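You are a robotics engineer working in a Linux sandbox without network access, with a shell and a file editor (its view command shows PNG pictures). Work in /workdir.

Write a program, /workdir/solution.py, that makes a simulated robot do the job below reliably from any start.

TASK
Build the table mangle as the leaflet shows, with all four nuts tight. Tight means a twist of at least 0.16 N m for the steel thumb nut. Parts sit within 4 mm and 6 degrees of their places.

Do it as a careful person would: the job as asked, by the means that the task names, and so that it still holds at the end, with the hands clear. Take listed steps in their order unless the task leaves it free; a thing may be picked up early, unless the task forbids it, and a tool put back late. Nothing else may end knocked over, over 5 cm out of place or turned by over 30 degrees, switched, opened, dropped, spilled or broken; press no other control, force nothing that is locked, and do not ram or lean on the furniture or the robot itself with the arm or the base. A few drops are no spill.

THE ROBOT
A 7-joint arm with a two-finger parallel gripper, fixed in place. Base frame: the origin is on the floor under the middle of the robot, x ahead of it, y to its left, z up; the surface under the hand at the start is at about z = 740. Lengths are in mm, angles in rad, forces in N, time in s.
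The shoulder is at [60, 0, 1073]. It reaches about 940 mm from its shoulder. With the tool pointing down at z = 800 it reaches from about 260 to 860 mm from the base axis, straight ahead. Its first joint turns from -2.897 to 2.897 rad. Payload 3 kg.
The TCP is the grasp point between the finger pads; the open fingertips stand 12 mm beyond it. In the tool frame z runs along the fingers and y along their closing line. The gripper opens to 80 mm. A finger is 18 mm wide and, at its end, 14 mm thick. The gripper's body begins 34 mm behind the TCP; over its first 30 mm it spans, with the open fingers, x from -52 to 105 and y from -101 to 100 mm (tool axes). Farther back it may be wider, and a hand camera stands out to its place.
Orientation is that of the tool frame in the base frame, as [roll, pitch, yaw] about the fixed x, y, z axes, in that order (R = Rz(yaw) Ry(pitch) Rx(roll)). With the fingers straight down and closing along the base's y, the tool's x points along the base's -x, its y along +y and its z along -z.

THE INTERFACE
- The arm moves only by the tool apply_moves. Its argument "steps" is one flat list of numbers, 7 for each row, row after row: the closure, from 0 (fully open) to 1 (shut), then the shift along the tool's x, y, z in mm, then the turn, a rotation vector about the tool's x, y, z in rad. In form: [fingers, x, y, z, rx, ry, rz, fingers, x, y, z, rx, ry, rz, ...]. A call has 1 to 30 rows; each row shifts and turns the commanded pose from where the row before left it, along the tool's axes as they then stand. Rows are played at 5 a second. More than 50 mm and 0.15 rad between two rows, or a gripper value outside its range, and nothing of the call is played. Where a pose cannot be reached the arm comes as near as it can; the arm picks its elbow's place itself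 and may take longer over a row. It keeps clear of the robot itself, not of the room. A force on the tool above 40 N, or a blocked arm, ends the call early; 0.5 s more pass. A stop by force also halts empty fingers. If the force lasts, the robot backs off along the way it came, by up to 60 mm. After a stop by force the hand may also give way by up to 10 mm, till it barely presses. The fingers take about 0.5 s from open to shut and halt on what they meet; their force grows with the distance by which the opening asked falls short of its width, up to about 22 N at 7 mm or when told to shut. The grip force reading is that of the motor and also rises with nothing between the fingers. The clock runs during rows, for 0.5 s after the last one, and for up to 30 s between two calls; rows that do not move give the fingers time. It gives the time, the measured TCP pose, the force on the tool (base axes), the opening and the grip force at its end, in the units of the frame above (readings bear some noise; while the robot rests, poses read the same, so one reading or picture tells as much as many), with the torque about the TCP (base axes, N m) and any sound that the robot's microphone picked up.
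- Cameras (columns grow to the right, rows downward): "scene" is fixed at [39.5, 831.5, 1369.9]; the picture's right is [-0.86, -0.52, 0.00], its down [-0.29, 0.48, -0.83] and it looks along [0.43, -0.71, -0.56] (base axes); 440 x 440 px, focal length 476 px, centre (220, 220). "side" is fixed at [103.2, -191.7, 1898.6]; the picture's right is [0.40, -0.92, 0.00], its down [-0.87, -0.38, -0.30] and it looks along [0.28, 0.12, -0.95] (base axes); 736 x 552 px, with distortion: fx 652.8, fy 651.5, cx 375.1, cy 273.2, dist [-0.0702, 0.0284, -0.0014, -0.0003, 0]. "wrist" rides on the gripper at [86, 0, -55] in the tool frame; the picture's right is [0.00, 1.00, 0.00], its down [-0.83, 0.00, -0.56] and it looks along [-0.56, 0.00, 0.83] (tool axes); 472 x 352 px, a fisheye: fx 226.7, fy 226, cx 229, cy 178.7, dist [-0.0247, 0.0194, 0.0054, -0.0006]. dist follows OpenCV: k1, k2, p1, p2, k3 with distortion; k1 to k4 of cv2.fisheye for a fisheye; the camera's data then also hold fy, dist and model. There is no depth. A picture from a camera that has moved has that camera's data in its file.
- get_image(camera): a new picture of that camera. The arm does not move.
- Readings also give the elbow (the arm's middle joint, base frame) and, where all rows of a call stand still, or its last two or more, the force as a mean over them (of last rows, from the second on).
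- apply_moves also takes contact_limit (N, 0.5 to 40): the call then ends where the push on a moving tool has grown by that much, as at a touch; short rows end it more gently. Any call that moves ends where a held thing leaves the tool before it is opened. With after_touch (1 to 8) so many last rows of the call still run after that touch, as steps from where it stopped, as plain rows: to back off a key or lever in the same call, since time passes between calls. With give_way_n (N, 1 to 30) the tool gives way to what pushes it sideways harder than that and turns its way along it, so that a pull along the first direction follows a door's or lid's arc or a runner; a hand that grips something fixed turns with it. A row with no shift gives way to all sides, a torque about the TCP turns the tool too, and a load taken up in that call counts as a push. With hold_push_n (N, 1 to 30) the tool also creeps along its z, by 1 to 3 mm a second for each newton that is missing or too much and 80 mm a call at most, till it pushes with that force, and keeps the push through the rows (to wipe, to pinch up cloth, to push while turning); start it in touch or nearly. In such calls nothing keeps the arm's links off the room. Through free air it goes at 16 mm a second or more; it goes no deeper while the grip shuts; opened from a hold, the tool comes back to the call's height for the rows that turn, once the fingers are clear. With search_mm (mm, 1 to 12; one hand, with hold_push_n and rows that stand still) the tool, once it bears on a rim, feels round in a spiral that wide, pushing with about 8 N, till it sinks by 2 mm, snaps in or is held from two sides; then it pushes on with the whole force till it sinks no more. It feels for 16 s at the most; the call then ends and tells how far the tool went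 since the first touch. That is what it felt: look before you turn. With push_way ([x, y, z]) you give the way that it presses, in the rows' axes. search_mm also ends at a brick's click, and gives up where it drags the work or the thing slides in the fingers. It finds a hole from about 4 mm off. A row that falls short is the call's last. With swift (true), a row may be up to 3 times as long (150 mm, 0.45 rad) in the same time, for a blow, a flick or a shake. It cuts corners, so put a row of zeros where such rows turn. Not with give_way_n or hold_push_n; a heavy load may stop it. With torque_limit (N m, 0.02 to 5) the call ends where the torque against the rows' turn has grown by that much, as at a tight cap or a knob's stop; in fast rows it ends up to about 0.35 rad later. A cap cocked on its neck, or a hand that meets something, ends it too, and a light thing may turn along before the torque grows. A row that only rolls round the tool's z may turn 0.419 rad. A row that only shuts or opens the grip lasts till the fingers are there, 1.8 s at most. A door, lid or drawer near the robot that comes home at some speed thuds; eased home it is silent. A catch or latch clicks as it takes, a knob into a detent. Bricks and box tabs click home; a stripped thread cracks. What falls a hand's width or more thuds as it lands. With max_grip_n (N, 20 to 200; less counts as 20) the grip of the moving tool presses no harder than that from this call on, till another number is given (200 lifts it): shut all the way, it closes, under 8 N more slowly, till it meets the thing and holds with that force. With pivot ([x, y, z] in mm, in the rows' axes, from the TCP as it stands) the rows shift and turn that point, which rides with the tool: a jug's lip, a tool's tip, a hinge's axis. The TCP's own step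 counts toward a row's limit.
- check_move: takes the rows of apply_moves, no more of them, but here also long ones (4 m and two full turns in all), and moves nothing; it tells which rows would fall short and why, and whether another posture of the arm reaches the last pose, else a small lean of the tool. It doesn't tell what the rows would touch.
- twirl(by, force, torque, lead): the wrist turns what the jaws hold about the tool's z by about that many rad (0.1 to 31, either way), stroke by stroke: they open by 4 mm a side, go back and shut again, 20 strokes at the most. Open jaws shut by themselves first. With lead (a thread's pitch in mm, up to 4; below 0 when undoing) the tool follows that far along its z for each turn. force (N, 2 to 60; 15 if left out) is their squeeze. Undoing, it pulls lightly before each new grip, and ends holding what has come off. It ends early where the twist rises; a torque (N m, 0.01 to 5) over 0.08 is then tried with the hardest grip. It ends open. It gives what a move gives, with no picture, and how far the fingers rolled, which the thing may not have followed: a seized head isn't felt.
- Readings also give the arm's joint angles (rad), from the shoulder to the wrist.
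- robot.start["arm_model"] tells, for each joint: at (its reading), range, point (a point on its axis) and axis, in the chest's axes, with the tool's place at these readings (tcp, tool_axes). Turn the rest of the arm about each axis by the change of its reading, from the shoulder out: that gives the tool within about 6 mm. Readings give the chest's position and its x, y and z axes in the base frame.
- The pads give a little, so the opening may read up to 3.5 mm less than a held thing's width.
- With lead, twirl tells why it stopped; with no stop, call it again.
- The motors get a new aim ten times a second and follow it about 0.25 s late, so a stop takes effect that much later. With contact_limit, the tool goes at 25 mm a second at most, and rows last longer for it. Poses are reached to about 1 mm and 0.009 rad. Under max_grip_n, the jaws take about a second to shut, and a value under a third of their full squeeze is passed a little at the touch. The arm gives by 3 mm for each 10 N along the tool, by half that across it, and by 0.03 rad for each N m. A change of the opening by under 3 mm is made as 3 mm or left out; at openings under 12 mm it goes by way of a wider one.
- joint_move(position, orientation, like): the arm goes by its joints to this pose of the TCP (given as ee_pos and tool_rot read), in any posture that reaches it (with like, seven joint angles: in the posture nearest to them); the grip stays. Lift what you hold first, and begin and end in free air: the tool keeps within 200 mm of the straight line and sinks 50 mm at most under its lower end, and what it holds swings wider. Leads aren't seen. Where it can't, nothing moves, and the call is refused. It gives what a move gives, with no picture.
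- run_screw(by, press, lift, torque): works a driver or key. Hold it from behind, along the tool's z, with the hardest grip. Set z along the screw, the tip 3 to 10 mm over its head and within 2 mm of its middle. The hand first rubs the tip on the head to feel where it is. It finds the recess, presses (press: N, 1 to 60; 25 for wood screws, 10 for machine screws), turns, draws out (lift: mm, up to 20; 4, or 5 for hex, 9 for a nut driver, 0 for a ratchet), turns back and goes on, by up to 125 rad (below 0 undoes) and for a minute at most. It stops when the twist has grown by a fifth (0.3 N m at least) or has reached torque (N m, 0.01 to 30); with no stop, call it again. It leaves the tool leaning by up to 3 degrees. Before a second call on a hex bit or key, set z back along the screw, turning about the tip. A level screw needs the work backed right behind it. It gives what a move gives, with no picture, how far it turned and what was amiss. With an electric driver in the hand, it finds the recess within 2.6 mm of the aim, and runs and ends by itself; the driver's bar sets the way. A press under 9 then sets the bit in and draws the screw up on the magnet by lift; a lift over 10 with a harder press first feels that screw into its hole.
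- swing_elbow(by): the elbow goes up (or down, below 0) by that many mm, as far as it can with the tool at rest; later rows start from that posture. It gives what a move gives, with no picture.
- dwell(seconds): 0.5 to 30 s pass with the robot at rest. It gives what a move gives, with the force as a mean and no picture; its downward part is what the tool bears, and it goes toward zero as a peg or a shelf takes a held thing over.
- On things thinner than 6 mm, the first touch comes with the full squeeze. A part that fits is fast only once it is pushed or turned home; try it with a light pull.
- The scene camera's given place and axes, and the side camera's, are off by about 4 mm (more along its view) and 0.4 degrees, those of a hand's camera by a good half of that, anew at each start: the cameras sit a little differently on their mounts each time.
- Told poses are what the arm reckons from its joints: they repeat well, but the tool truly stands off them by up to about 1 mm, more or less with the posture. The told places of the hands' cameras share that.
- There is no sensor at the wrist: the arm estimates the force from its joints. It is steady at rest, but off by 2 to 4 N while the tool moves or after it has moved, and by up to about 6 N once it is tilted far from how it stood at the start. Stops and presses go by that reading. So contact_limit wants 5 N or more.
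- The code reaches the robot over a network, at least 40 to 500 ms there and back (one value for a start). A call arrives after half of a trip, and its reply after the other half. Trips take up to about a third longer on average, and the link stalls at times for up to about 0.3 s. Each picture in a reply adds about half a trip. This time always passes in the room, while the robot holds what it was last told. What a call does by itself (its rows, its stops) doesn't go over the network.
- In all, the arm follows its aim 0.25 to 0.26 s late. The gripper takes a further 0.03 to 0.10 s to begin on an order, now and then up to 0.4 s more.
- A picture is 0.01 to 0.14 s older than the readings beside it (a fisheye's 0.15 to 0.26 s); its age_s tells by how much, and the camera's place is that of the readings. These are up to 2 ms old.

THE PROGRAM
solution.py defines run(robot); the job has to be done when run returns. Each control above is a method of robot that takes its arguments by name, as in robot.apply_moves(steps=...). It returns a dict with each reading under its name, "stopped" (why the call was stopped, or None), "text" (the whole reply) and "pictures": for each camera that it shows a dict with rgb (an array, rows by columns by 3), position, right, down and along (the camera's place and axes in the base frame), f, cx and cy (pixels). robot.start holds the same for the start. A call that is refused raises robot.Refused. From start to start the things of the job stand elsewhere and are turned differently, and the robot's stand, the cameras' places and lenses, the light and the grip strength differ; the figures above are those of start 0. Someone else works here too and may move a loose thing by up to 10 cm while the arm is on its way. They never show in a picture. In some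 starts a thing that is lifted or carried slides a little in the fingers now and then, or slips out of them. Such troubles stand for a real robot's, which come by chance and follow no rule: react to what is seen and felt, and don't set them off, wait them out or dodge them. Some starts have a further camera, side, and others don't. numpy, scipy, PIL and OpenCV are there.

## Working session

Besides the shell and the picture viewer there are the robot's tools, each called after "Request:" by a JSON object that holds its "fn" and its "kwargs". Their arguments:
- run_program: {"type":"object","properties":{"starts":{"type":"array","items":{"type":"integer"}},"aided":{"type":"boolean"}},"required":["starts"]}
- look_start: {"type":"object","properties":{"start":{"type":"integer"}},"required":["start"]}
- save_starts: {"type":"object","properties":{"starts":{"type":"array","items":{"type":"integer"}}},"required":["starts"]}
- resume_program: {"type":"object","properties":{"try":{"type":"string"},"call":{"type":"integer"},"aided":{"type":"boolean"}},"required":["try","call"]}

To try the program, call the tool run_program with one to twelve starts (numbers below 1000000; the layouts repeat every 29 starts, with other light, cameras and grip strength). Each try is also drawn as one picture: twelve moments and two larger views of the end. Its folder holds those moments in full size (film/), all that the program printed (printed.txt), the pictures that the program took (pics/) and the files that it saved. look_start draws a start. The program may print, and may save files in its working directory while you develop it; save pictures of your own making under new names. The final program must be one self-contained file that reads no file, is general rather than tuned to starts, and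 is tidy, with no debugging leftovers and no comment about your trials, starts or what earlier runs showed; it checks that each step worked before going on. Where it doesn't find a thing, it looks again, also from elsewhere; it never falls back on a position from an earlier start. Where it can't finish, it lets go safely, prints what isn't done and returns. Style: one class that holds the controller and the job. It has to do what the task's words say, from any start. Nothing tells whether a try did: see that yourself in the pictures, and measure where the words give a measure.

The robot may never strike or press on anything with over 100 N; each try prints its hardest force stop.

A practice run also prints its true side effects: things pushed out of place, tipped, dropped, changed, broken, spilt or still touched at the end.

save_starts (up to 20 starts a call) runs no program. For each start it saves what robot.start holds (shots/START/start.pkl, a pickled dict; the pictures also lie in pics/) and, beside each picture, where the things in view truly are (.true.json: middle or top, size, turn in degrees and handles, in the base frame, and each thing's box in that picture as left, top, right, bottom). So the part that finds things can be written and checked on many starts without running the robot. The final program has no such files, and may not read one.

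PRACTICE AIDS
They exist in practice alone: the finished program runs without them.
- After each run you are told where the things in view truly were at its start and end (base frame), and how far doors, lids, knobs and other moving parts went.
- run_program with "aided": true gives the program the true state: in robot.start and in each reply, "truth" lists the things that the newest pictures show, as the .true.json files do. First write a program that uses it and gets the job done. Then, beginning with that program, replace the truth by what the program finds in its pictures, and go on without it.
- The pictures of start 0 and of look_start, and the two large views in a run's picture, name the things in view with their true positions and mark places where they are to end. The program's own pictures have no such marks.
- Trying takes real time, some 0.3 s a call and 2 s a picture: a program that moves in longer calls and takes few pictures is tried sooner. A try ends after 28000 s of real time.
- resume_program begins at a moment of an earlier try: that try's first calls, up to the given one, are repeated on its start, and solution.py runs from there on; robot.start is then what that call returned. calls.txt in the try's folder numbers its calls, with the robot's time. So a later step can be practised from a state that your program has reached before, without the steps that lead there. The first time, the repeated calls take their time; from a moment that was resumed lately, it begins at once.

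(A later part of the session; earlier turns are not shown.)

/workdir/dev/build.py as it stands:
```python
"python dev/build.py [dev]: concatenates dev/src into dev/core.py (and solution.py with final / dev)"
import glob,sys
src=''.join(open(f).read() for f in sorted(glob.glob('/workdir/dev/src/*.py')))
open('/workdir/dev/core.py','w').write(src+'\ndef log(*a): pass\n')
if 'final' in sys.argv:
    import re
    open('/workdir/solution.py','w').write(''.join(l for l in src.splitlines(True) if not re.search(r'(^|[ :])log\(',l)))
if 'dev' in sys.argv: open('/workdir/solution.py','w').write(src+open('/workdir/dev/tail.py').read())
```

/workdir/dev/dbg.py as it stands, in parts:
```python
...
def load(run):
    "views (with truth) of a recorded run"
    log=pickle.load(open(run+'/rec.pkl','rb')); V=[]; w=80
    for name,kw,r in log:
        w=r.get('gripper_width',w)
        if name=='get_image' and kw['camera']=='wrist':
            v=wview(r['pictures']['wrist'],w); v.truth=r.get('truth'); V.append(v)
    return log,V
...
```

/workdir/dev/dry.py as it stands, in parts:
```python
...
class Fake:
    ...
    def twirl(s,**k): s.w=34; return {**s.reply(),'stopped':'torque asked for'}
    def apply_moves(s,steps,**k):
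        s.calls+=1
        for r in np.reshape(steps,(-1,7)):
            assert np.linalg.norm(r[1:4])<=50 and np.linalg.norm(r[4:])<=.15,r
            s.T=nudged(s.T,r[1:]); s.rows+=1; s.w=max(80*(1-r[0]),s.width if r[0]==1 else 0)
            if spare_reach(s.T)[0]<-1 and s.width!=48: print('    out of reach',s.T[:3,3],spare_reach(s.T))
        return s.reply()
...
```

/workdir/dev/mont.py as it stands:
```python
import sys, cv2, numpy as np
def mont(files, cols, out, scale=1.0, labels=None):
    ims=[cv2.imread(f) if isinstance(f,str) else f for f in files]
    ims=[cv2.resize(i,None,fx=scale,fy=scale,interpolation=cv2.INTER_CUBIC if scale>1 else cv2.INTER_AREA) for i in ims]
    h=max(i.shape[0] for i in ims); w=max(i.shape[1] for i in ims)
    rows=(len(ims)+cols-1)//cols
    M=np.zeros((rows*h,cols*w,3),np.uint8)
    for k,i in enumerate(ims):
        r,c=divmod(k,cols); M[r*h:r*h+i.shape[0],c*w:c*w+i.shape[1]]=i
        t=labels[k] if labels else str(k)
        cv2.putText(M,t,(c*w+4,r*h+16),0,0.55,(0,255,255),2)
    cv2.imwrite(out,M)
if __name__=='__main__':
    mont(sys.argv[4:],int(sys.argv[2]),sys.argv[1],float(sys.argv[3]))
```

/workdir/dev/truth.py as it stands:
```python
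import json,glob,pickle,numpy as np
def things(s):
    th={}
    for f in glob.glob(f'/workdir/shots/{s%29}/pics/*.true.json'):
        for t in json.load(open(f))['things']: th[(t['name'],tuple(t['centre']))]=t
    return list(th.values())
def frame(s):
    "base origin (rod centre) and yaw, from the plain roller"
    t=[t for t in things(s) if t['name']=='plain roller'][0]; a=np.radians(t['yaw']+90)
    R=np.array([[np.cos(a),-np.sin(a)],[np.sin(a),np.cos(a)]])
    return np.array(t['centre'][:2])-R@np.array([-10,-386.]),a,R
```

```bash
cd /workdir; cat dev/lg.sh; cat dev/dbg.py; cat dev/tail.py; ls runs/020_start3 runs/020_start3/film; grep -c . runs/020_start*/log.txt
```

```text
#!/bin/bash
# lg.sh run from to [all]: log lines between two call numbers
awk -v a=${2:-0} -v b=${3:-99999} '{n=substr($1,2)+0} ($1~/^\[/&&n>=a&&n<=b)||$1~/^(Gave|Not|Trace|File|[A-Za-z]*Error)/' runs/$1/log.txt | { if [ -z "$4" ]; then grep -v "play [0-9]* {[^}]*} None [^h]*$"; else cat; fi; } | sed -e "s/stopped in row/row/; s/the force on the tool changed by as much as was asked; the commanded pose now lies on the row's line, as far along as the tool got/TOUCH/; s/; the commanded pose is now the measured one//; s/(the readings are from after the stop)//; s/{'contact_limit': \([0-9]*\)}/L\1/; s/  */ /g; s/\[ /[/g" | cut -c1-170
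import sys,pickle,glob,json,time; sys.path.insert(0,'/workdir/dev')
import os; os.system('python /workdir/dev/build.py')
from core import *
import core
from mont import mont
np.set_printoptions(suppress=True, precision=2, linewidth=180)
NOM=pose((86,0,-55),np.array([[0,1,0],[-.8266,0,-.5628],[-.5628,0,.8266]]).T)
def hand_of(tool,w): return solids_at(joined([fingers(round(w)),PALM]),tool)
def wview(pic,w=80):
    v=make_view(pic); v.tool=v.told@inv(NOM); v.hand=hand_of(v.tool,w); return v
def draw(view,items,k=3,crop=None,others=None):
    im=cv2.resize(np.clip(view.rgb,0,255).astype(np.uint8)[...,::-1],None,fx=k,fy=k,interpolation=cv2.INTER_CUBIC); allp=[]
    for shape,T in items:
        s=visible_edges(shape,T,view,others)
        if not len(s.points): continue
        off,st=nearest_edges(s,1.5); allp.append(s.pixels)
        for p,o,g in zip(s.pixels,off,st):
            cv2.circle(im,tuple(np.rint(((p+.5)*k-.5)*8).astype(int)),8,(0,255,0) if g>.3 and abs(o)<.8 else (255,0,255),-1,cv2.LINE_AA,3)
    if crop and allp:
        c=(np.concatenate(allp).min(0)+np.concatenate(allp).max(0))/2; x,y=np.clip(c-crop/2,0,np.array(view.rgb.shape[1::-1])-crop).astype(int)*k
        im=im[y:y+crop*k,x:x+crop*k]
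    return im
def tpose(t):
    n=t['name']; yaw=t['yaw']+(0 if n in('drip pan','feed board') else 90)
    T=pose(t['centre'],rot(Z*yaw*DEG))
    return T@pose((-22,0,0)) if n=='crank roller' else T
def six(T): return np.r_[T[:3,3],rotvec(T[:3,:3])/DEG]
import truth as TR
def load(run):
    "views (with truth) of a recorded run"
    log=pickle.load(open(run+'/rec.pkl','rb')); V=[]; w=80
    for name,kw,r in log:
        w=r.get('gripper_width',w)
        if name=='get_image' and kw['camera']=='wrist':
            v=wview(r['pictures']['wrist'],w); v.truth=r.get('truth'); V.append(v)
    return log,V
def true_base(s):
    o,a,R=TR.frame(s); return pose((*o,740),rot(Z*a))
def dims(make,p0,items,iters=3,prior=1.0):
    "items: list of (views, T, spread, others); joint linear solve for dims with per-item pose free"
    p=np.array(p0,float)
    for it in range(iters):
        sh=make(p); alts=[make(p+0.02*e) for e in np.eye(len(p))]; H=np.eye(len(p))/prior**2; g=(p0-p)/prior**2; sc=[]
        for item in items:
            views,T,spread,others=item
            r=fit(sh,T,views,spread,others=others); T=item[1]=r.pose; sc.append(r.score); Js=[];Ks=[];os_=[];ws=[]
            for v in views:
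                s=visible_edges(sh,T,v,others)
                if len(s.points)<5: continue
                off,st=nearest_edges(s,2.0); J=[]
                for a in alts:
                    q=visible_edges(a,T,v,others)
                    i=np.linalg.norm(s.points[:,None]-q.points,axis=2).argmin(1); d=((q.pixels[i]-s.pixels)*s.normal).sum(1)/0.02
                    J.append(np.where(np.abs(d)<8,d,0))
                K=[((project(v,moved(pose(T[:3,3]+e[:3],rot(e[3:])@T[:3,:3]),s.points))-s.pixels)*s.normal).sum(1)/0.01 for e in np.diag(spread)*0.01]
                Js.append(np.array(J).T); Ks.append(np.array(K).T); os_.append(off); ws.append(s.weight*st/(1+(off/1.0)**2)**2)
            if not Js: continue
            J,K,o,w=map(np.concatenate,(Js,Ks,os_,ws)); A=np.linalg.inv(K.T*w@K+np.eye(6)); B=J.T*w@K
            H+=J.T*w@J-B@A@B.T; g+=J.T@(w*o)-B@A@(K.T@(w*o))
        p=p+np.linalg.solve(H,g); print(p,'score %.3f'%np.mean(sc))
    return p
def calibrated():
    "all survey runs, calibrated: list of (start, views, base pose, log)"
    out=[]
    for r in sorted(glob.glob('/workdir/runs/016*'))+['/workdir/runs/015_start201']:
        s=int(r.split('start')[1]); log,V=load(r); B=true_base(s)
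        f=fit(SHAPES['base'],B,[v for v in V[:16] if np.linalg.norm(v.tool[:2,3]-B[:2,3])<140],(3,3,.5,0,0,.01),search=6,mount=np.eye(4))
        for v in V: v.pose=v.told@f.mount
        out.append((s,V,f.pose,log))
    return out
def paint(v):
    im=np.zeros(v.rgb.shape,np.uint8); im[v.open]=(255,0,255)
    for n,c in [('table',(140,120,100)),('paper',(255,255,255)),('cream',(150,220,240)),('black',(50,50,50)),('yellow',(0,160,255)),('green',(0,130,0)),('blue',(255,60,0)),('red',(0,0,255))]: im[v.colours[n]]=c
    return im
def bgr(v): return np.clip(v.rgb,0,255).astype(np.uint8)[...,::-1].copy()
_REC={}
def rec(run):
    if run not in _REC: _REC[run]=pickle.load(open('/workdir/runs/%s/rec.pkl'%run,'rb'))
    return _REC[run]
def at(run,call,colours=True):
    "the view of a recorded get_image call and the job's state then"
    name,kw,r=rec(run)[call]; assert name=='get_image',name
    st=Record(**pickle.loads(r['state'])); pic=r['pictures']['wrist']; tool=camera_pose(pic)@inv(LENS)
    v=make_view(pic,solids_at(joined([fingers(round(st.opening)),PALM]),tool)); v.tool,v.pose=tool,v.told@st.mount; v.truth=r.get('truth')
    if colours and st.base is not None: sort_colours(v,st.base)
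    return v,st
def after(run,call):
    "the state at the next picture"
    L=rec(run); return Record(**pickle.loads(next(r for n,k,r in L[call+1:] if n=='get_image')['state']))


# ---- dev recorder
import pickle, traceback, time
np.set_printoptions(suppress=True, precision=1, linewidth=200)
CALLS=[0]
def log(*a): print('[%d]'%CALLS[0],*a,flush=True)
class Recorder:
    def __init__(s, robot):
        s.robot=robot; s.start=robot.start; s.Refused=robot.Refused; s.log=[('start',{},robot.start)]; s.job=None
    def __getattr__(s, name):
        def call(**kw):
            r=getattr(s.robot,name)(**kw); CALLS[0]+=1
            if name=='get_image' and s.job is not None:
                j=s.job; r['state']=pickle.dumps({k:getattr(j,k) for k in ('mount','base','fixed','loose','held','opening')})
            s.log.append((name,kw,r)); return r
        return call
def run(robot):
    rec=Recorder(robot); t0=time.time()
    import contextlib
    try:
        with open('log.txt','w') as f, contextlib.redirect_stdout(f):
            rec.job=MangleBuilder(rec)
            try: rec.job.run()
            except Exception: traceback.print_exc(file=f)
    finally: pickle.dump(rec.log,open('rec.pkl','wb'))
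    L=open('log.txt').read().split('\n')
    print('calls',CALLS[0],'real %.0f cpu %.0f'%(time.time()-t0,time.process_time()),*[l[:110] for l in L if l.startswith(('Gave','Not b','Nuts','Trace','Done')) or 'Error' in l],sep=' | ')
runs/020_start3:
calls.txt
film
film.png
log.txt
pics
printed.txt
rec.pkl
solution.py

runs/020_start3/film:
00_0s.png
01_39s.png
02_106s.png
03_155s.png
04_249s.png
05_350s.png
06_537s.png
07_747s.png
08_987s.png
09_1179s.png
10_1572s.png
11_1779s.png
runs/020_start0/log.txt:698
runs/020_start13/log.txt:79
runs/020_start15/log.txt:667
runs/020_start27/log.txt:660
runs/020_start3/log.txt:672
runs/020_start6/log.txt:721
```

```bash
cd /workdir; for s in 3 6 15 27 0; do echo == $s; grep -E "SETBACK|twirl|nut height|CLEAR|LAY|setback" runs/020_start$s/log.txt | cut -c1-230; done
```

```text
== 3
[66] setback in install
[66] SETBACK stopped in row 8: the held thing left the tool; the commanded pose is now the measured one
[122] SETBACK the drip pan is not where it was
[358] SETBACK the red buffer is not where it was
[467] setback in install
[467] SETBACK stopped in row 15: the held thing left the tool; the commanded pose is now the measured one
[495] twirl None [569.9  60.6 905.4] 37.8 ['fingers rolled: 17.279']
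[496] twirl None [570.   59.4 901.4] 37.6 ['fingers rolled: 18.85']
[497] twirl the twist at the wrist rose to the torque asked for [570.   59.9 901.5] 37.0 ['fingers rolled: 1.745']
[497]   nut height 1.7093400230975249
[522] twirl None [621.9  59.9 906.4] 37.8 ['fingers rolled: 17.453']
[523] twirl None [622.   60.2 902.7] 37.8 ['fingers rolled: 18.85']
[524] twirl the twist at the wrist rose to the torque asked for [622.   60.  904.5] 37.6 ['fingers rolled: 4.328']
[524]   nut height 3.885613577537356
[545] twirl None [ 569.8 -160.2  906.7] 37.8 ['fingers rolled: 17.802']
[546] twirl None [ 569.9 -160.9  903. ] 37.8 ['fingers rolled: 18.85']
[547] twirl the twist at the wrist rose to the torque asked for [ 569.8 -160.9  902.8] 37.0 ['fingers rolled: 0.908']
[547]   nut height 2.44743540716388
[564] LAY thumb nut [ 150.  -140.     7.7] [0. 0. 1.]
[583] twirl None [ 622.2 -160.5  906.3] 39.4 ['fingers rolled: 17.802']
[584] twirl None [ 622.9 -160.   903.4] 40.2 ['fingers rolled: 16.232']
[585] twirl the twist at the wrist rose to the torque asked for [ 622.4 -160.5  901.9] 39.8 ['fingers rolled: 3.386']
[585]   nut height 1.2800409264915515
[622] twirl the twist at the wrist rose to the torque asked for [569.8  59.6 903.1] 37.4 ['fingers rolled: 4.189']
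[629] twirl the twist at the wrist rose to the torque asked for [621.3  59.6 901.8] 39.4 ['fingers rolled: 0.96']
[636] twirl the twist at the wrist rose to the torque asked for [ 570.4 -160.6  901.3] 39.6 ['fingers rolled: 0.96']
[645] twirl the twist at the wrist rose to the torque asked for [ 621.9 -160.2  901.8] 40.2 ['fingers rolled: 2.356']
== 6
[54] CLEAR cream bearing
[67] LAY cream bearing [ 70.  300.   20.3] [0. 0. 1.]
[71] CLEAR black bearing
[83] LAY black bearing [-50.  200.   12.3] [0. 0. 1.]
[89] CLEAR thumb nut
[100] LAY thumb nut [-130.   -40.     8.3] [0. 0. 1.]
[116] setback in install
[116] SETBACK stopped in row 5: the held thing left the tool; the commanded pose is now the measured one
[417] SETBACK the red buffer is not where it was
[421] SETBACK the red buffer is not where it was
[455] LAY brass bridge [110.  240.    5.3] [0. 0. 1.]
[493] LAY brass bridge [110.  440.    5.3] [0. 0. 1.]
[538] twirl None [289.1 444.9 905.7] 37.8 ['fingers rolled: 16.93']
[539] twirl None [288.7 445.4 902.8] 37.8 ['fingers rolled: 15.882']
[540] twirl the twist at the wrist rose to the torque asked for [289.1 444.7 902.4] 37.1 ['fingers rolled: 4.782']
[540]   nut height 1.9824676001529724
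[565] twirl None [325.4 482.1 906.3] 40.0 ['fingers rolled: 17.104']
[566] twirl None [324.6 482.8 904. ] 38.9 ['fingers rolled: 15.708']
[567] twirl the twist at the wrist rose to the torque asked for [325.3 482.4 903.5] 37.1 ['fingers rolled: 4.782']
[567]   nut height 2.794696959398948
[588] twirl None [445.5 289.1 905.3] 38.9 ['fingers rolled: 17.453']
[589] twirl None [444.6 289.5 901.3] 37.8 ['fingers rolled: 15.708']
[590] twirl the twist at the wrist rose to the torque asked for [444.6 289.6 900.3] 37.4 ['fingers rolled: 4.328']
[590]   nut height 0.41446468185620233
[613] twirl None [481.4 326.6 905.5] 37.8 ['fingers rolled: 17.453']
[614] twirl None [481.2 326.8 903. ] 37.8 ['fingers rolled: 15.708']
[615] twirl the twist at the wrist rose to the torque asked for [481.3 326.6 902.6] 37.4 ['fingers rolled: 4.782']
[615]   nut height 3.1612118742328903
[655] twirl the twist at the wrist rose to the torque asked for [289.  444.5 902.1] 37.1 ['fingers rolled: 3.246']
[662] twirl the twist at the wrist rose to the torque asked for [326.1 481.9 901.3] 40.0 ['fingers rolled: 0.681']
[670] twirl the twist at the wrist rose to the torque asked for [444.4 288.9 901. ] 39.2 ['fingers rolled: 0.681']
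[677] twirl the twist at the wrist rose to the torque asked for [481.5 326.2 901.1] 37.4 ['fingers rolled: 0.017']
== 15
[54] CLEAR thumb nut
[54] CLEAR thumb nut
[67] LAY thumb nut [-150.  -240.     7.2] [0. 0. 1.]
[95] CLEAR thumb nut
[118] CLEAR thumb nut
[144] CLEAR thumb nut
[171] CLEAR thumb nut
[182] LAY thumb nut [  90.  -280.     7.2] [0. 0. 1.]
[298] LAY pressure pad [230.  340.    6.2] [0. 0. 1.]
[482] twirl None [359.  372.9 906.4] 38.9 ['fingers rolled: 17.994']
[483] twirl None [358.8 372.5 902.6] 37.8 ['fingers rolled: 15.708']
[484] twirl the twist at the wrist rose to the torque asked for [359.3 372.7 901.5] 37.1 ['fingers rolled: 3.875']
[484]   nut height -0.24359761587493267
[505] twirl None [395.6 410.3 904.2] 37.8 ['fingers rolled: 17.977']
[506] twirl None [395.7 410.1 900.8] 37.8 ['fingers rolled: 15.708']
[507] twirl the twist at the wrist rose to the torque asked for [396.  410.  900.3] 37.8 ['fingers rolled: 4.451']
[507]   nut height -0.6619857828585509
[528] twirl None [515.  217.5 906.3] 37.8 ['fingers rolled: 18.5']
[529] twirl None [514.2 217.2 903.3] 37.8 ['fingers rolled: 15.708']
[530] twirl the twist at the wrist rose to the torque asked for [514.6 216.6 902.8] 37.1 ['fingers rolled: 3.211']
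[530]   nut height 1.5998878934332197
[546] LAY thumb nut [ 170.  -120.     7.2] [0. 0. 1.]
[565] twirl None [551.5 254.1 906.2] 38.9 ['fingers rolled: 18.326']
[566] twirl None [551.1 253.  903.4] 37.8 ['fingers rolled: 15.708']
[567] twirl the twist at the wrist rose to the torque asked for [551.6 253.9 902.7] 37.1 ['fingers rolled: 4.328']
[567]   nut height 1.7688159291014927
[604] twirl the twist at the wrist rose to the torque asked for [359.5 373.3 901.7] 39.2 ['fingers rolled: 0.838']
[611] twirl the twist at the wrist rose to the torque asked for [396.5 410.  903. ] 37.4 ['fingers rolled: 0.035']
[619] twirl the twist at the wrist rose to the torque asked for [514.3 216.7 902.4] 37.8 ['fingers rolled: 0.017']
[626] twirl the twist at the wrist rose to the torque asked for [551.2 253.4 902.7] 39.2 ['fingers rolled: 0.681']
== 27
[151] SETBACK the drip pan is not where it was
[170] LAY drip pan [-190.    60.     9.1] [0. 0. 1.]
[518] twirl None [518.2 111.5 907.3] 37.7 ['fingers rolled: 17.104']
[519] twirl None [518.5 111.  903.2] 37.7 ['fingers rolled: 15.708']
[520] twirl the twist at the wrist rose to the torque asked for [518.2 110.7 901.8] 37.2 ['fingers rolled: 4.8']
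[520]   nut height 0.7986078764495232
[525] CLEAR thumb nut
[541] twirl None [570.3 110.1 905.6] 37.7 ['fingers rolled: 17.279']
[542] twirl None [570.4 110.6 902.5] 37.7 ['fingers rolled: 15.708']
[543] twirl the twist at the wrist rose to the torque asked for [570.2 110.7 901. ] 37.2 ['fingers rolled: 4.782']
[543]   nut height 0.6726218471295624
[548] CLEAR thumb nut
[567] twirl None [ 518.5 -109.3  907.8] 39.8 ['fingers rolled: 17.628']
[568] twirl None [ 518.6 -109.4  905.9] 38.7 ['fingers rolled: 15.708']
[569] twirl the twist at the wrist rose to the torque asked for [ 518.7 -109.5  905.2] 36.9 ['fingers rolled: 4.328']
[569]   nut height 3.938167720901447
[574] CLEAR thumb nut
[574] SETBACK the thumb nut cannot be taken up
[600] twirl None [ 570.8 -108.1  904.3] 38.7 ['fingers rolled: 17.628']
[601] twirl None [ 570.8 -108.6  902. ] 37.7 ['fingers rolled: 15.708']
[602] twirl the twist at the wrist rose to the torque asked for [ 570.4 -109.2  900.7] 37.2 ['fingers rolled: 4.782']
[602]   nut height 0.6661781846919439
[638] twirl the twist at the wrist rose to the torque asked for [518.4 110.7 902.4] 37.4 ['fingers rolled: 0.768']
[646] twirl the twist at the wrist rose to the torque asked for [570.1 111.2 902.1] 37.2 ['fingers rolled: 0.768']
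[653] twirl the twist at the wrist rose to the torque asked for [ 518.9 -109.3  901.4] 39.0 ['fingers rolled: 0.681']
[660] twirl the twist at the wrist rose to the torque asked for [ 570.4 -109.4  902.2] 39.0 ['fingers rolled: 3.456']
== 0
[54] CLEAR feed board
[66] LAY feed board [-150.  -160.     7.3] [0. 0. 1.]
[74] SETBACK the black bearing is not where it was
[134] LAY drip pan [ 10.  260.    9.3] [0. 0. 1.]
[460] SETBACK no way to the thumb nut
[461] CLEAR thumb nut
[462] SETBACK no way to the thumb nut
[463] CLEAR thumb nut
[482] twirl None [468.6 111.5 908.1] 40.3 ['fingers rolled: 17.977']
[483] twirl None [468.3 111.5 905.2] 39.7 ['fingers rolled: 15.533']
[484] twirl the twist at the wrist rose to the torque asked for [468.5 111.2 904.6] 37.8 ['fingers rolled: 4.381']
[484]   nut height 3.3632489649085073
[489] CLEAR thumb nut
[511] twirl None [519.9 111.  903.7] 37.8 ['fingers rolled: 20.246']
[512] twirl the twist at the wrist rose to the torque asked for [519.8 110.9 899.8] 37.8 ['fingers rolled: 17.244']
[512]   nut height -0.36918881594999675
[517] CLEAR thumb nut
[534] twirl None [ 468.2 -108.6  906.3] 39.4 ['fingers rolled: 17.628']
[535] twirl None [ 468.2 -108.6  902.4] 40.3 ['fingers rolled: 18.85']
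[536] twirl the twist at the wrist rose to the torque asked for [ 468.3 -108.7  901.7] 39.7 ['fingers rolled: 1.763']
[536]   nut height 1.8202943040435002
[541] CLEAR thumb nut
[541] SETBACK the thumb nut cannot be taken up
[562] SETBACK the thumb nut cannot be taken up
[596] LAY thumb nut [-210.  -220.     8.3] [0. 0. 1.]
[615] twirl None [ 519.8 -109.   905.2] 37.8 ['fingers rolled: 17.628']
[616] twirl None [ 519.7 -108.6  901.7] 37.8 ['fingers rolled: 18.85']
[617] twirl the twist at the wrist rose to the torque asked for [ 520.6 -108.   901.7] 37.8 ['fingers rolled: 9.512']
[617]   nut height 1.0130543888557213
[653] twirl the twist at the wrist rose to the torque asked for [468.4 111.6 904. ] 40.3 ['fingers rolled: 2.339']
[660] twirl the twist at the wrist rose to the torque asked for [519.5 111.5 901.2] 37.8 ['fingers rolled: 0.017']
[669] twirl the twist at the wrist rose to the torque asked for [ 468.1 -108.3  902.1] 40.3 ['fingers rolled: 6.004']
[677] twirl the twist at the wrist rose to the torque asked for [ 520.6 -108.5  901.3] 37.8 ['fingers rolled: 0.017']
```

```bash
cd /workdir; cat > dev/t30.py <<'E'
import pickle,sys
L=pickle.load(open('/workdir/runs/020_start0/rec.pkl','rb'))
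for i in (533,534,535,536,668,669,660):
    n,k,r=L[i]; print(i,n,{a:b for a,b in k.items() if a!='steps'}); print(r['text']); print()
E
python dev/t30.py; cat runs/020_start0/printed.txt; tail -5 runs/020_start0/calls.txt
```

```text
533 apply_moves {'contact_limit': 8}
clock: 1342.6
ee_pos: [467.1, -109.8, 908.8]
tool_rot: [3.138, -0.002, -3.136]
wrist_force: [0.2, 0.2, -2.9]
wrist_torque: [0.18, -0.05, 0.17]
gripper_width: 25.6
grasp_force: 21.8
joint angles: [-0.227, -0.08, -0.037, 2.651, -0.002, 0.572, -0.271]
elbow: [115.0, -16.0, 1395.0]
joints allow a turn about the tool's z of: [2.269, -3.316]
chest position: [0.1, -0.0, 1072.9]
chest axes: [[1.0, 0.0, 0.0], [0.0, 1.0, 0.0], [0.0, 0.0, 1.0]]
stopped in row 6: the force on the tool changed by as much as was asked; the commanded pose now lies on the row's line, as far along as the tool got

534 twirl {'by': 22, 'force': 15, 'torque': 0.3, 'lead': 1.25}
clock: 1401.8
ee_pos: [467.8, -109.8, 906.2]
tool_rot: [3.133, -0.009, 1.213]
wrist_force: [0.0, -1.8, -2.6]
mean force: [0.03, -1.78, -2.65]
wrist_torque: [0.41, 0.06, 0.12]
gripper_width: 39.4
grasp_force: 0.1
joint angles: [-0.244, -0.073, -0.019, 2.656, 0.012, 0.548, 1.653]
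elbow: [117.1, -15.9, 1394.1]
chest position: [0.1, -0.0, 1072.9]
chest axes: [[1.0, 0.0, 0.0], [0.0, 1.0, 0.0], [0.0, 0.0, 1.0]]
fingers rolled: 17.628
strokes: 7

535 twirl {'by': 22, 'force': 15, 'torque': 0.3, 'lead': 1.25}
clock: 1469.6
ee_pos: [467.8, -109.8, 902.3]
tool_rot: [3.134, -0.005, 1.204]
wrist_force: [-1.2, -2.5, -1.8]
mean force: [-1.14, -2.43, -1.82]
wrist_torque: [0.36, 0.14, 0.19]
gripper_width: 40.3
grasp_force: 0.1
joint angles: [-0.211, -0.063, -0.054, 2.656, 0.003, 0.541, 1.669]
elbow: [120.2, -16.8, 1394.0]
chest position: [0.1, -0.0, 1072.9]
chest axes: [[1.0, 0.0, 0.0], [0.0, 1.0, 0.0], [0.0, 0.0, 1.0]]
fingers rolled: 18.85
strokes: 7

536 twirl {'by': 22, 'force': 15, 'torque': 0.3, 'lead': 1.25}
clock: 1492.3
ee_pos: [467.9, -109.9, 901.6]
tool_rot: [-3.141, 0.007, -2.756]
wrist_force: [0.6, -1.5, -1.2]
mean force: [0.63, -1.64, -1.2]
wrist_torque: [0.45, 0.06, 0.15]
gripper_width: 39.7
grasp_force: 0.1
joint angles: [-0.108, -0.061, -0.159, 2.656, -0.01, 0.541, -0.644]
elbow: [120.1, -20.0, 1393.2]
chest position: [0.1, -0.0, 1072.9]
chest axes: [[1.0, 0.0, 0.0], [0.0, 1.0, 0.0], [0.0, 0.0, 1.0]]
fingers rolled: 1.763
strokes: 3
stopped: the twist at the wrist rose to the torque asked for

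668 apply_moves {'contact_limit': 10}
clock: 2028.7
ee_pos: [468.8, -109.9, 901.3]
tool_rot: [3.14, -0.003, -3.135]
wrist_force: [0.6, 0.6, -1.8]
wrist_torque: [0.13, 0.0, 0.15]
gripper_width: 37.8
grasp_force: 0.1
joint angles: [-1.663, -0.356, 1.475, 2.615, 0.606, 0.658, -0.703]
elbow: [151.0, 95.1, 1372.0]
joints allow a turn about the tool's z of: [3.142, -3.316]
chest position: [0.1, -0.0, 1072.9]
chest axes: [[1.0, 0.0, 0.0], [0.0, 1.0, 0.0], [0.0, 0.0, 1.0]]

669 twirl {'by': 22, 'force': 15, 'torque': 0.3, 'lead': 1.25}
clock: 2081.3
ee_pos: [468.0, -109.5, 902.1]
tool_rot: [-3.141, 0.0, 2.526]
wrist_force: [-0.6, -0.8, -2.2]
mean force: [-0.5, -0.82, -2.22]
wrist_torque: [0.25, -0.08, 0.23]
gripper_width: 40.3
grasp_force: 0.0
joint angles: [-1.419, -0.152, 1.194, 2.646, 0.265, 0.567, 0.162]
elbow: [133.1, 28.8, 1390.1]
chest position: [0.1, -0.0, 1072.9]
chest axes: [[1.0, 0.0, 0.0], [0.0, 1.0, 0.0], [0.0, 0.0, 1.0]]
fingers rolled: 6.004
strokes: 7
stopped: the twist at the wrist rose to the torque asked for

660 twirl {'by': 22, 'force': 15, 'torque': 0.3, 'lead': 1.25}
clock: 2014.3
ee_pos: [519.4, 110.3, 901.2]
tool_rot: [3.142, 0.002, 3.096]
wrist_force: [0.0, -1.1, -2.2]
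mean force: [-0.13, -1.04, -2.26]
wrist_torque: [0.2, 0.04, 0.26]
gripper_width: 37.8
grasp_force: 0.0
joint angles: [-1.44, -0.588, 1.712, 2.429, 0.848, 0.82, -0.311]
elbow: [116.9, 194.0, 1329.0]
chest position: [0.1, -0.0, 1072.9]
chest axes: [[1.0, 0.0, 0.0], [0.0, 1.0, 0.0], [0.0, 0.0, 1.0]]
fingers rolled: 0.017
strokes: 2
stopped: the twist at the wrist rose to the torque asked for

calls | 681 | real 1698 cpu 144
677 2105.3 s twirl
678 2107.2 s apply_moves
679 2108.7 s apply_moves
680 2109.2 s check_move
681 2112.1 s apply_moves
```

View /workdir/runs/020_start3/film.png

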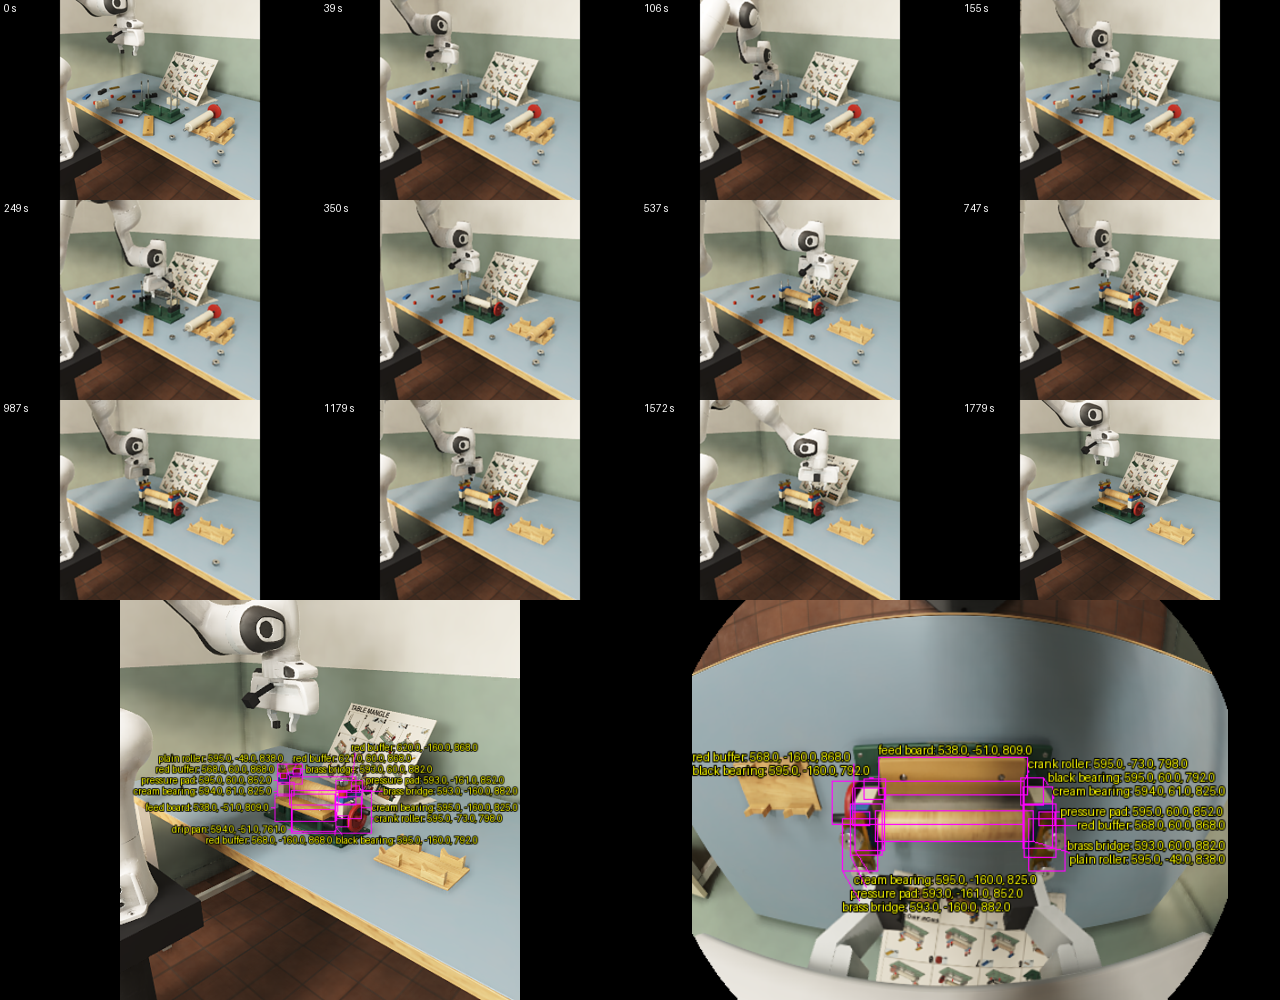

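```bash
cd /workdir; sed -n 280,300p runs/008_start0/calls.txt; cat > solution.py <<'E'
import numpy as np, pickle
from scipy.spatial.transform import Rotation as Rot
def run(robot):
    r=robot.start
    def show(tag,r): print(tag,r['ee_pos'],round(r['tool_rot'][2],3),'T',r['wrist_torque'],'w',r['gripper_width'],r['grasp_force'],r.get('stopped'),[l for l in r['text'].split('\n') if 'rolled' in l or 'strokes' in l or 'heard' in l])
    show('start',r)
    r=robot.apply_moves(steps=[1,0,0,1,0,0,0]*30,contact_limit=8); show('down',r)
    if not r['stopped']:
        r=robot.apply_moves(steps=[1,0,0,1,0,0,0]*30,contact_limit=8); show('down',r)
    def probe(tag,sign,n=10,d=0.06):
        r=robot.apply_moves(steps=[1,0,0,0,0,0,0]*4); show(tag+' grip',r)
        out=[]
        for i in range(n):
            r=robot.apply_moves(steps=[1,0,0,0,0,0,sign*d]); out.append(r['wrist_torque'][2])
        print(tag,sign,out)
        r=robot.apply_moves(steps=[0.53,0,0,0,0,0,0]*3); show(tag+' open',r)
    r=robot.twirl(by=22,force=15,torque=0.3,lead=1.25); show('tw',r)
    probe('free',1); probe('free',-1)
    for k in range(3):
        r=robot.twirl(by=22,force=15,torque=0.3,lead=1.25); show('tw',r)
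        if r['stopped']: break
    probe('tight',-1,16,0.04)
    for k in range(2):
        r=robot.twirl(by=22,force=15,torque=0.3,lead=1.25); show('tw',r)
    probe('tight',1,16,0.04)
    probe('tight',-1,24,0.04)
    probe('retight',1,30,0.04)
E
```

```text
280 463.5 s apply_moves
281 463.8 s get_image
282 466.5 s apply_moves
283 466.9 s get_image
284 470.1 s apply_moves
285 471.5 s apply_moves
286 471.9 s get_image
```

Request:
{"fn": "resume_program", "kwargs": {"try": "008_start0", "call": 286}}

```text
start 0: the program ran to its end; ended at 815 s after 124 calls; force stops 3, the hardest at 42 N; side effects: none; picture: runs/021_start0/film.png
truly, at the start (base frame, mm): black bearing middle [589.0, 192.0, 752.0], turned -75.0 degrees; black bearing middle [492.0, 327.0, 752.0], turned -17.0 degrees; cream bearing middle [396.0, 352.0, 760.0], turned 100.0 degrees; cream bearing middle [290.0, 344.0, 760.0], turned 75.0 degrees; pressure pad middle [494.0, 507.0, 747.0], turned -97.0 degrees; pressure pad middle [579.0, 405.0, 747.0], turned -86.0 degrees; brass bridge middle [371.0, 447.0, 745.0], turned 117.0 degrees; brass bridge middle [360.0, 263.0, 745.0], turned -12.0 degrees; red buffer middle [421.0, 209.0, 749.0], turned 2.0 degrees; red buffer middle [423.0, 265.0, 749.0], turned -19.0 degrees; red buffer middle [376.0, 12.0, 749.0], turned 0.0 degrees; red buffer middle [297.0, 240.0, 749.0], turned -108.0 degrees; crank roller middle [506.0, -276.0, 784.0], turned -90.0 degrees; plain roller middle [484.0, -386.0, 784.0], turned -90.0 degrees; drip pan middle [299.0, 116.0, 749.0], turned -86.0 degrees; feed board middle [365.0, -122.0, 747.0], turned -84.0 degrees
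truly, at the end (base frame, mm): black bearing middle [494.0, -110.0, 792.0], turned -90.0 degrees; black bearing middle [494.0, 110.0, 792.0], turned -90.0 degrees; cream bearing middle [494.0, 111.0, 825.0], turned 90.0 degrees; cream bearing middle [495.0, -110.0, 825.0], turned 90.0 degrees; pressure pad middle [495.0, 110.0, 852.0], turned -89.0 degrees; pressure pad middle [494.0, -110.0, 852.0], turned -90.0 degrees; brass bridge middle [494.0, 110.0, 879.0], turned 89.0 degrees; brass bridge middle [493.0, -110.0, 882.0], turned -90.0 degrees; red buffer middle [421.0, 209.0, 749.0], turned 2.0 degrees; red buffer middle [520.0, 110.0, 868.0], turned -37.0 degrees; red buffer middle [468.0, -110.0, 868.0], turned 0.0 degrees; red buffer middle [520.0, -110.0, 868.0], turned -125.0 degrees; crank roller middle [495.0, -22.0, 798.0], turned 180.0 degrees; plain roller middle [494.0, 1.0, 838.0], turned -180.0 degrees; drip pan middle [494.0, 1.0, 761.0], turned -91.0 degrees; feed board middle [365.0, -122.0, 747.0], turned -84.0 degrees
rce on the tool changed by as much as was asked; the commanded pose now lies on the row's line, as far along as the tool got []
tw [467.9, -109.6, 907.3] 1.208 T [0.21, 0.3, -0.02] w 40.0 0.0 None ['fingers rolled: 20.769', 'strokes: 8']
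free grip [467.9, -109.6, 907.3] 1.208 T [0.17, 0.29, -0.03] w 25.0 22.3 None []
free 1 [0.12, 0.15, 0.1, 0.08, -0.02, 0.07, 0.08, 0.16, 0.12, 0.11]
free open [468.0, -109.6, 907.2] 0.609 T [0.01, 0.17, 0.04] w 37.8 0.0 None []
free grip [468.1, -109.6, 907.2] 0.609 T [0.01, 0.17, 0.08] w 25.0 21.6 None []
free -1 [0.08, 0.05, 0.24, 0.05, 0.07, 0.03, -0.03, 0.0, 0.13, 0.1]
free open [467.9, -109.5, 907.4] 1.204 T [0.21, 0.16, 0.1] w 37.8 0.0 None []
tw [467.5, -109.9, 903.5] 0.513 T [0.02, 0.04, 0.08] w 38.7 0.0 None ['fingers rolled: 16.406', 'strokes: 6']
tw [467.6, -110.1, 903.2] -2.911 T [0.21, 0.04, 0.07] w 37.8 0.1 the twist at the wrist rose to the torque asked for ['fingers rolled: 0.035', 'strokes: 2']
tight grip [467.6, -110.1, 903.2] -2.908 T [0.22, 0.03, 0.15] w 23.7 22.0 None []
tight -1 [-0.09, -0.13, -0.26, -0.13, -0.08, -0.08, -0.21, -0.01, 0.14, -0.05, 0.01, 0.18, 0.09, -0.01, 0.04, 0.1]
tight open [467.7, -110.4, 903.3] -2.278 T [0.06, -0.07, 0.12] w 37.8 0.0 None []
tw [467.8, -110.1, 903.1] -2.897 T [0.03, 0.21, 0.1] w 37.8 0.1 the twist at the wrist rose to the torque asked for ['fingers rolled: 0.367', 'strokes: 2']
tw [468.0, -109.8, 902.5] -1.34 T [0.18, -0.1, 0.1] w 37.8 0.0 the twist at the wrist rose to the torque asked for ['fingers rolled: 3.595', 'strokes: 6']
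tight grip [467.9, -109.8, 902.5] -1.339 T [0.17, -0.09, 0.17] w 23.7 21.8 None []
tight 1 [0.46, 0.53, 0.45, 0.4, 0.53, 0.41, 0.19, 0.17, 0.36, 0.23, 0.24, 0.37, 0.12, 0.02, 0.26, 0.05]
tight open [468.1, -109.4, 902.6] -1.974 T [0.12, 0.05, 0.1] w 37.4 0.1 None []
tight grip [468.1, -109.4, 902.6] -1.976 T [0.15, 0.05, 0.04] w 24.6 22.5 None []
tight -1 [-0.25, -0.15, -0.14, 0.0, -0.03, -0.09, 0.0, 0.01, 0.01, 0.02, 0.01, 0.11, 0.19, 0.24, 0.12, 0.17, 0.11, -0.12, -0.15, -0.12, -0.35, -0.23, -0.02, 0.02]
tight open [468.3, -110.2, 902.7] -1.016 T [0.05, -0.04, 0.18] w 37.8 0.0 None []
retight grip [468.3, -110.2, 902.7] -1.016 T [0.05, -0.04, 0.18] w 23.7 21.8 None []
retight 1 [0.23, 0.23, 0.31, 0.45, 0.48, 0.5, 0.39, 0.38, 0.31, 0.38, 0.44, 0.28, 0.39, 0.36, 0.24, 0.3, 0.39, 0.18, 0.21, 0.03, 0.25, 0.07, 0.16, 0.04, 0.03, 0.04, 0.27, 0.36, 0.36, 0.48]
retight open [468.2, -109.6, 902.7] -2.22 T [0.24, -0.21, 0.23] w 37.4 0.1 None []
```

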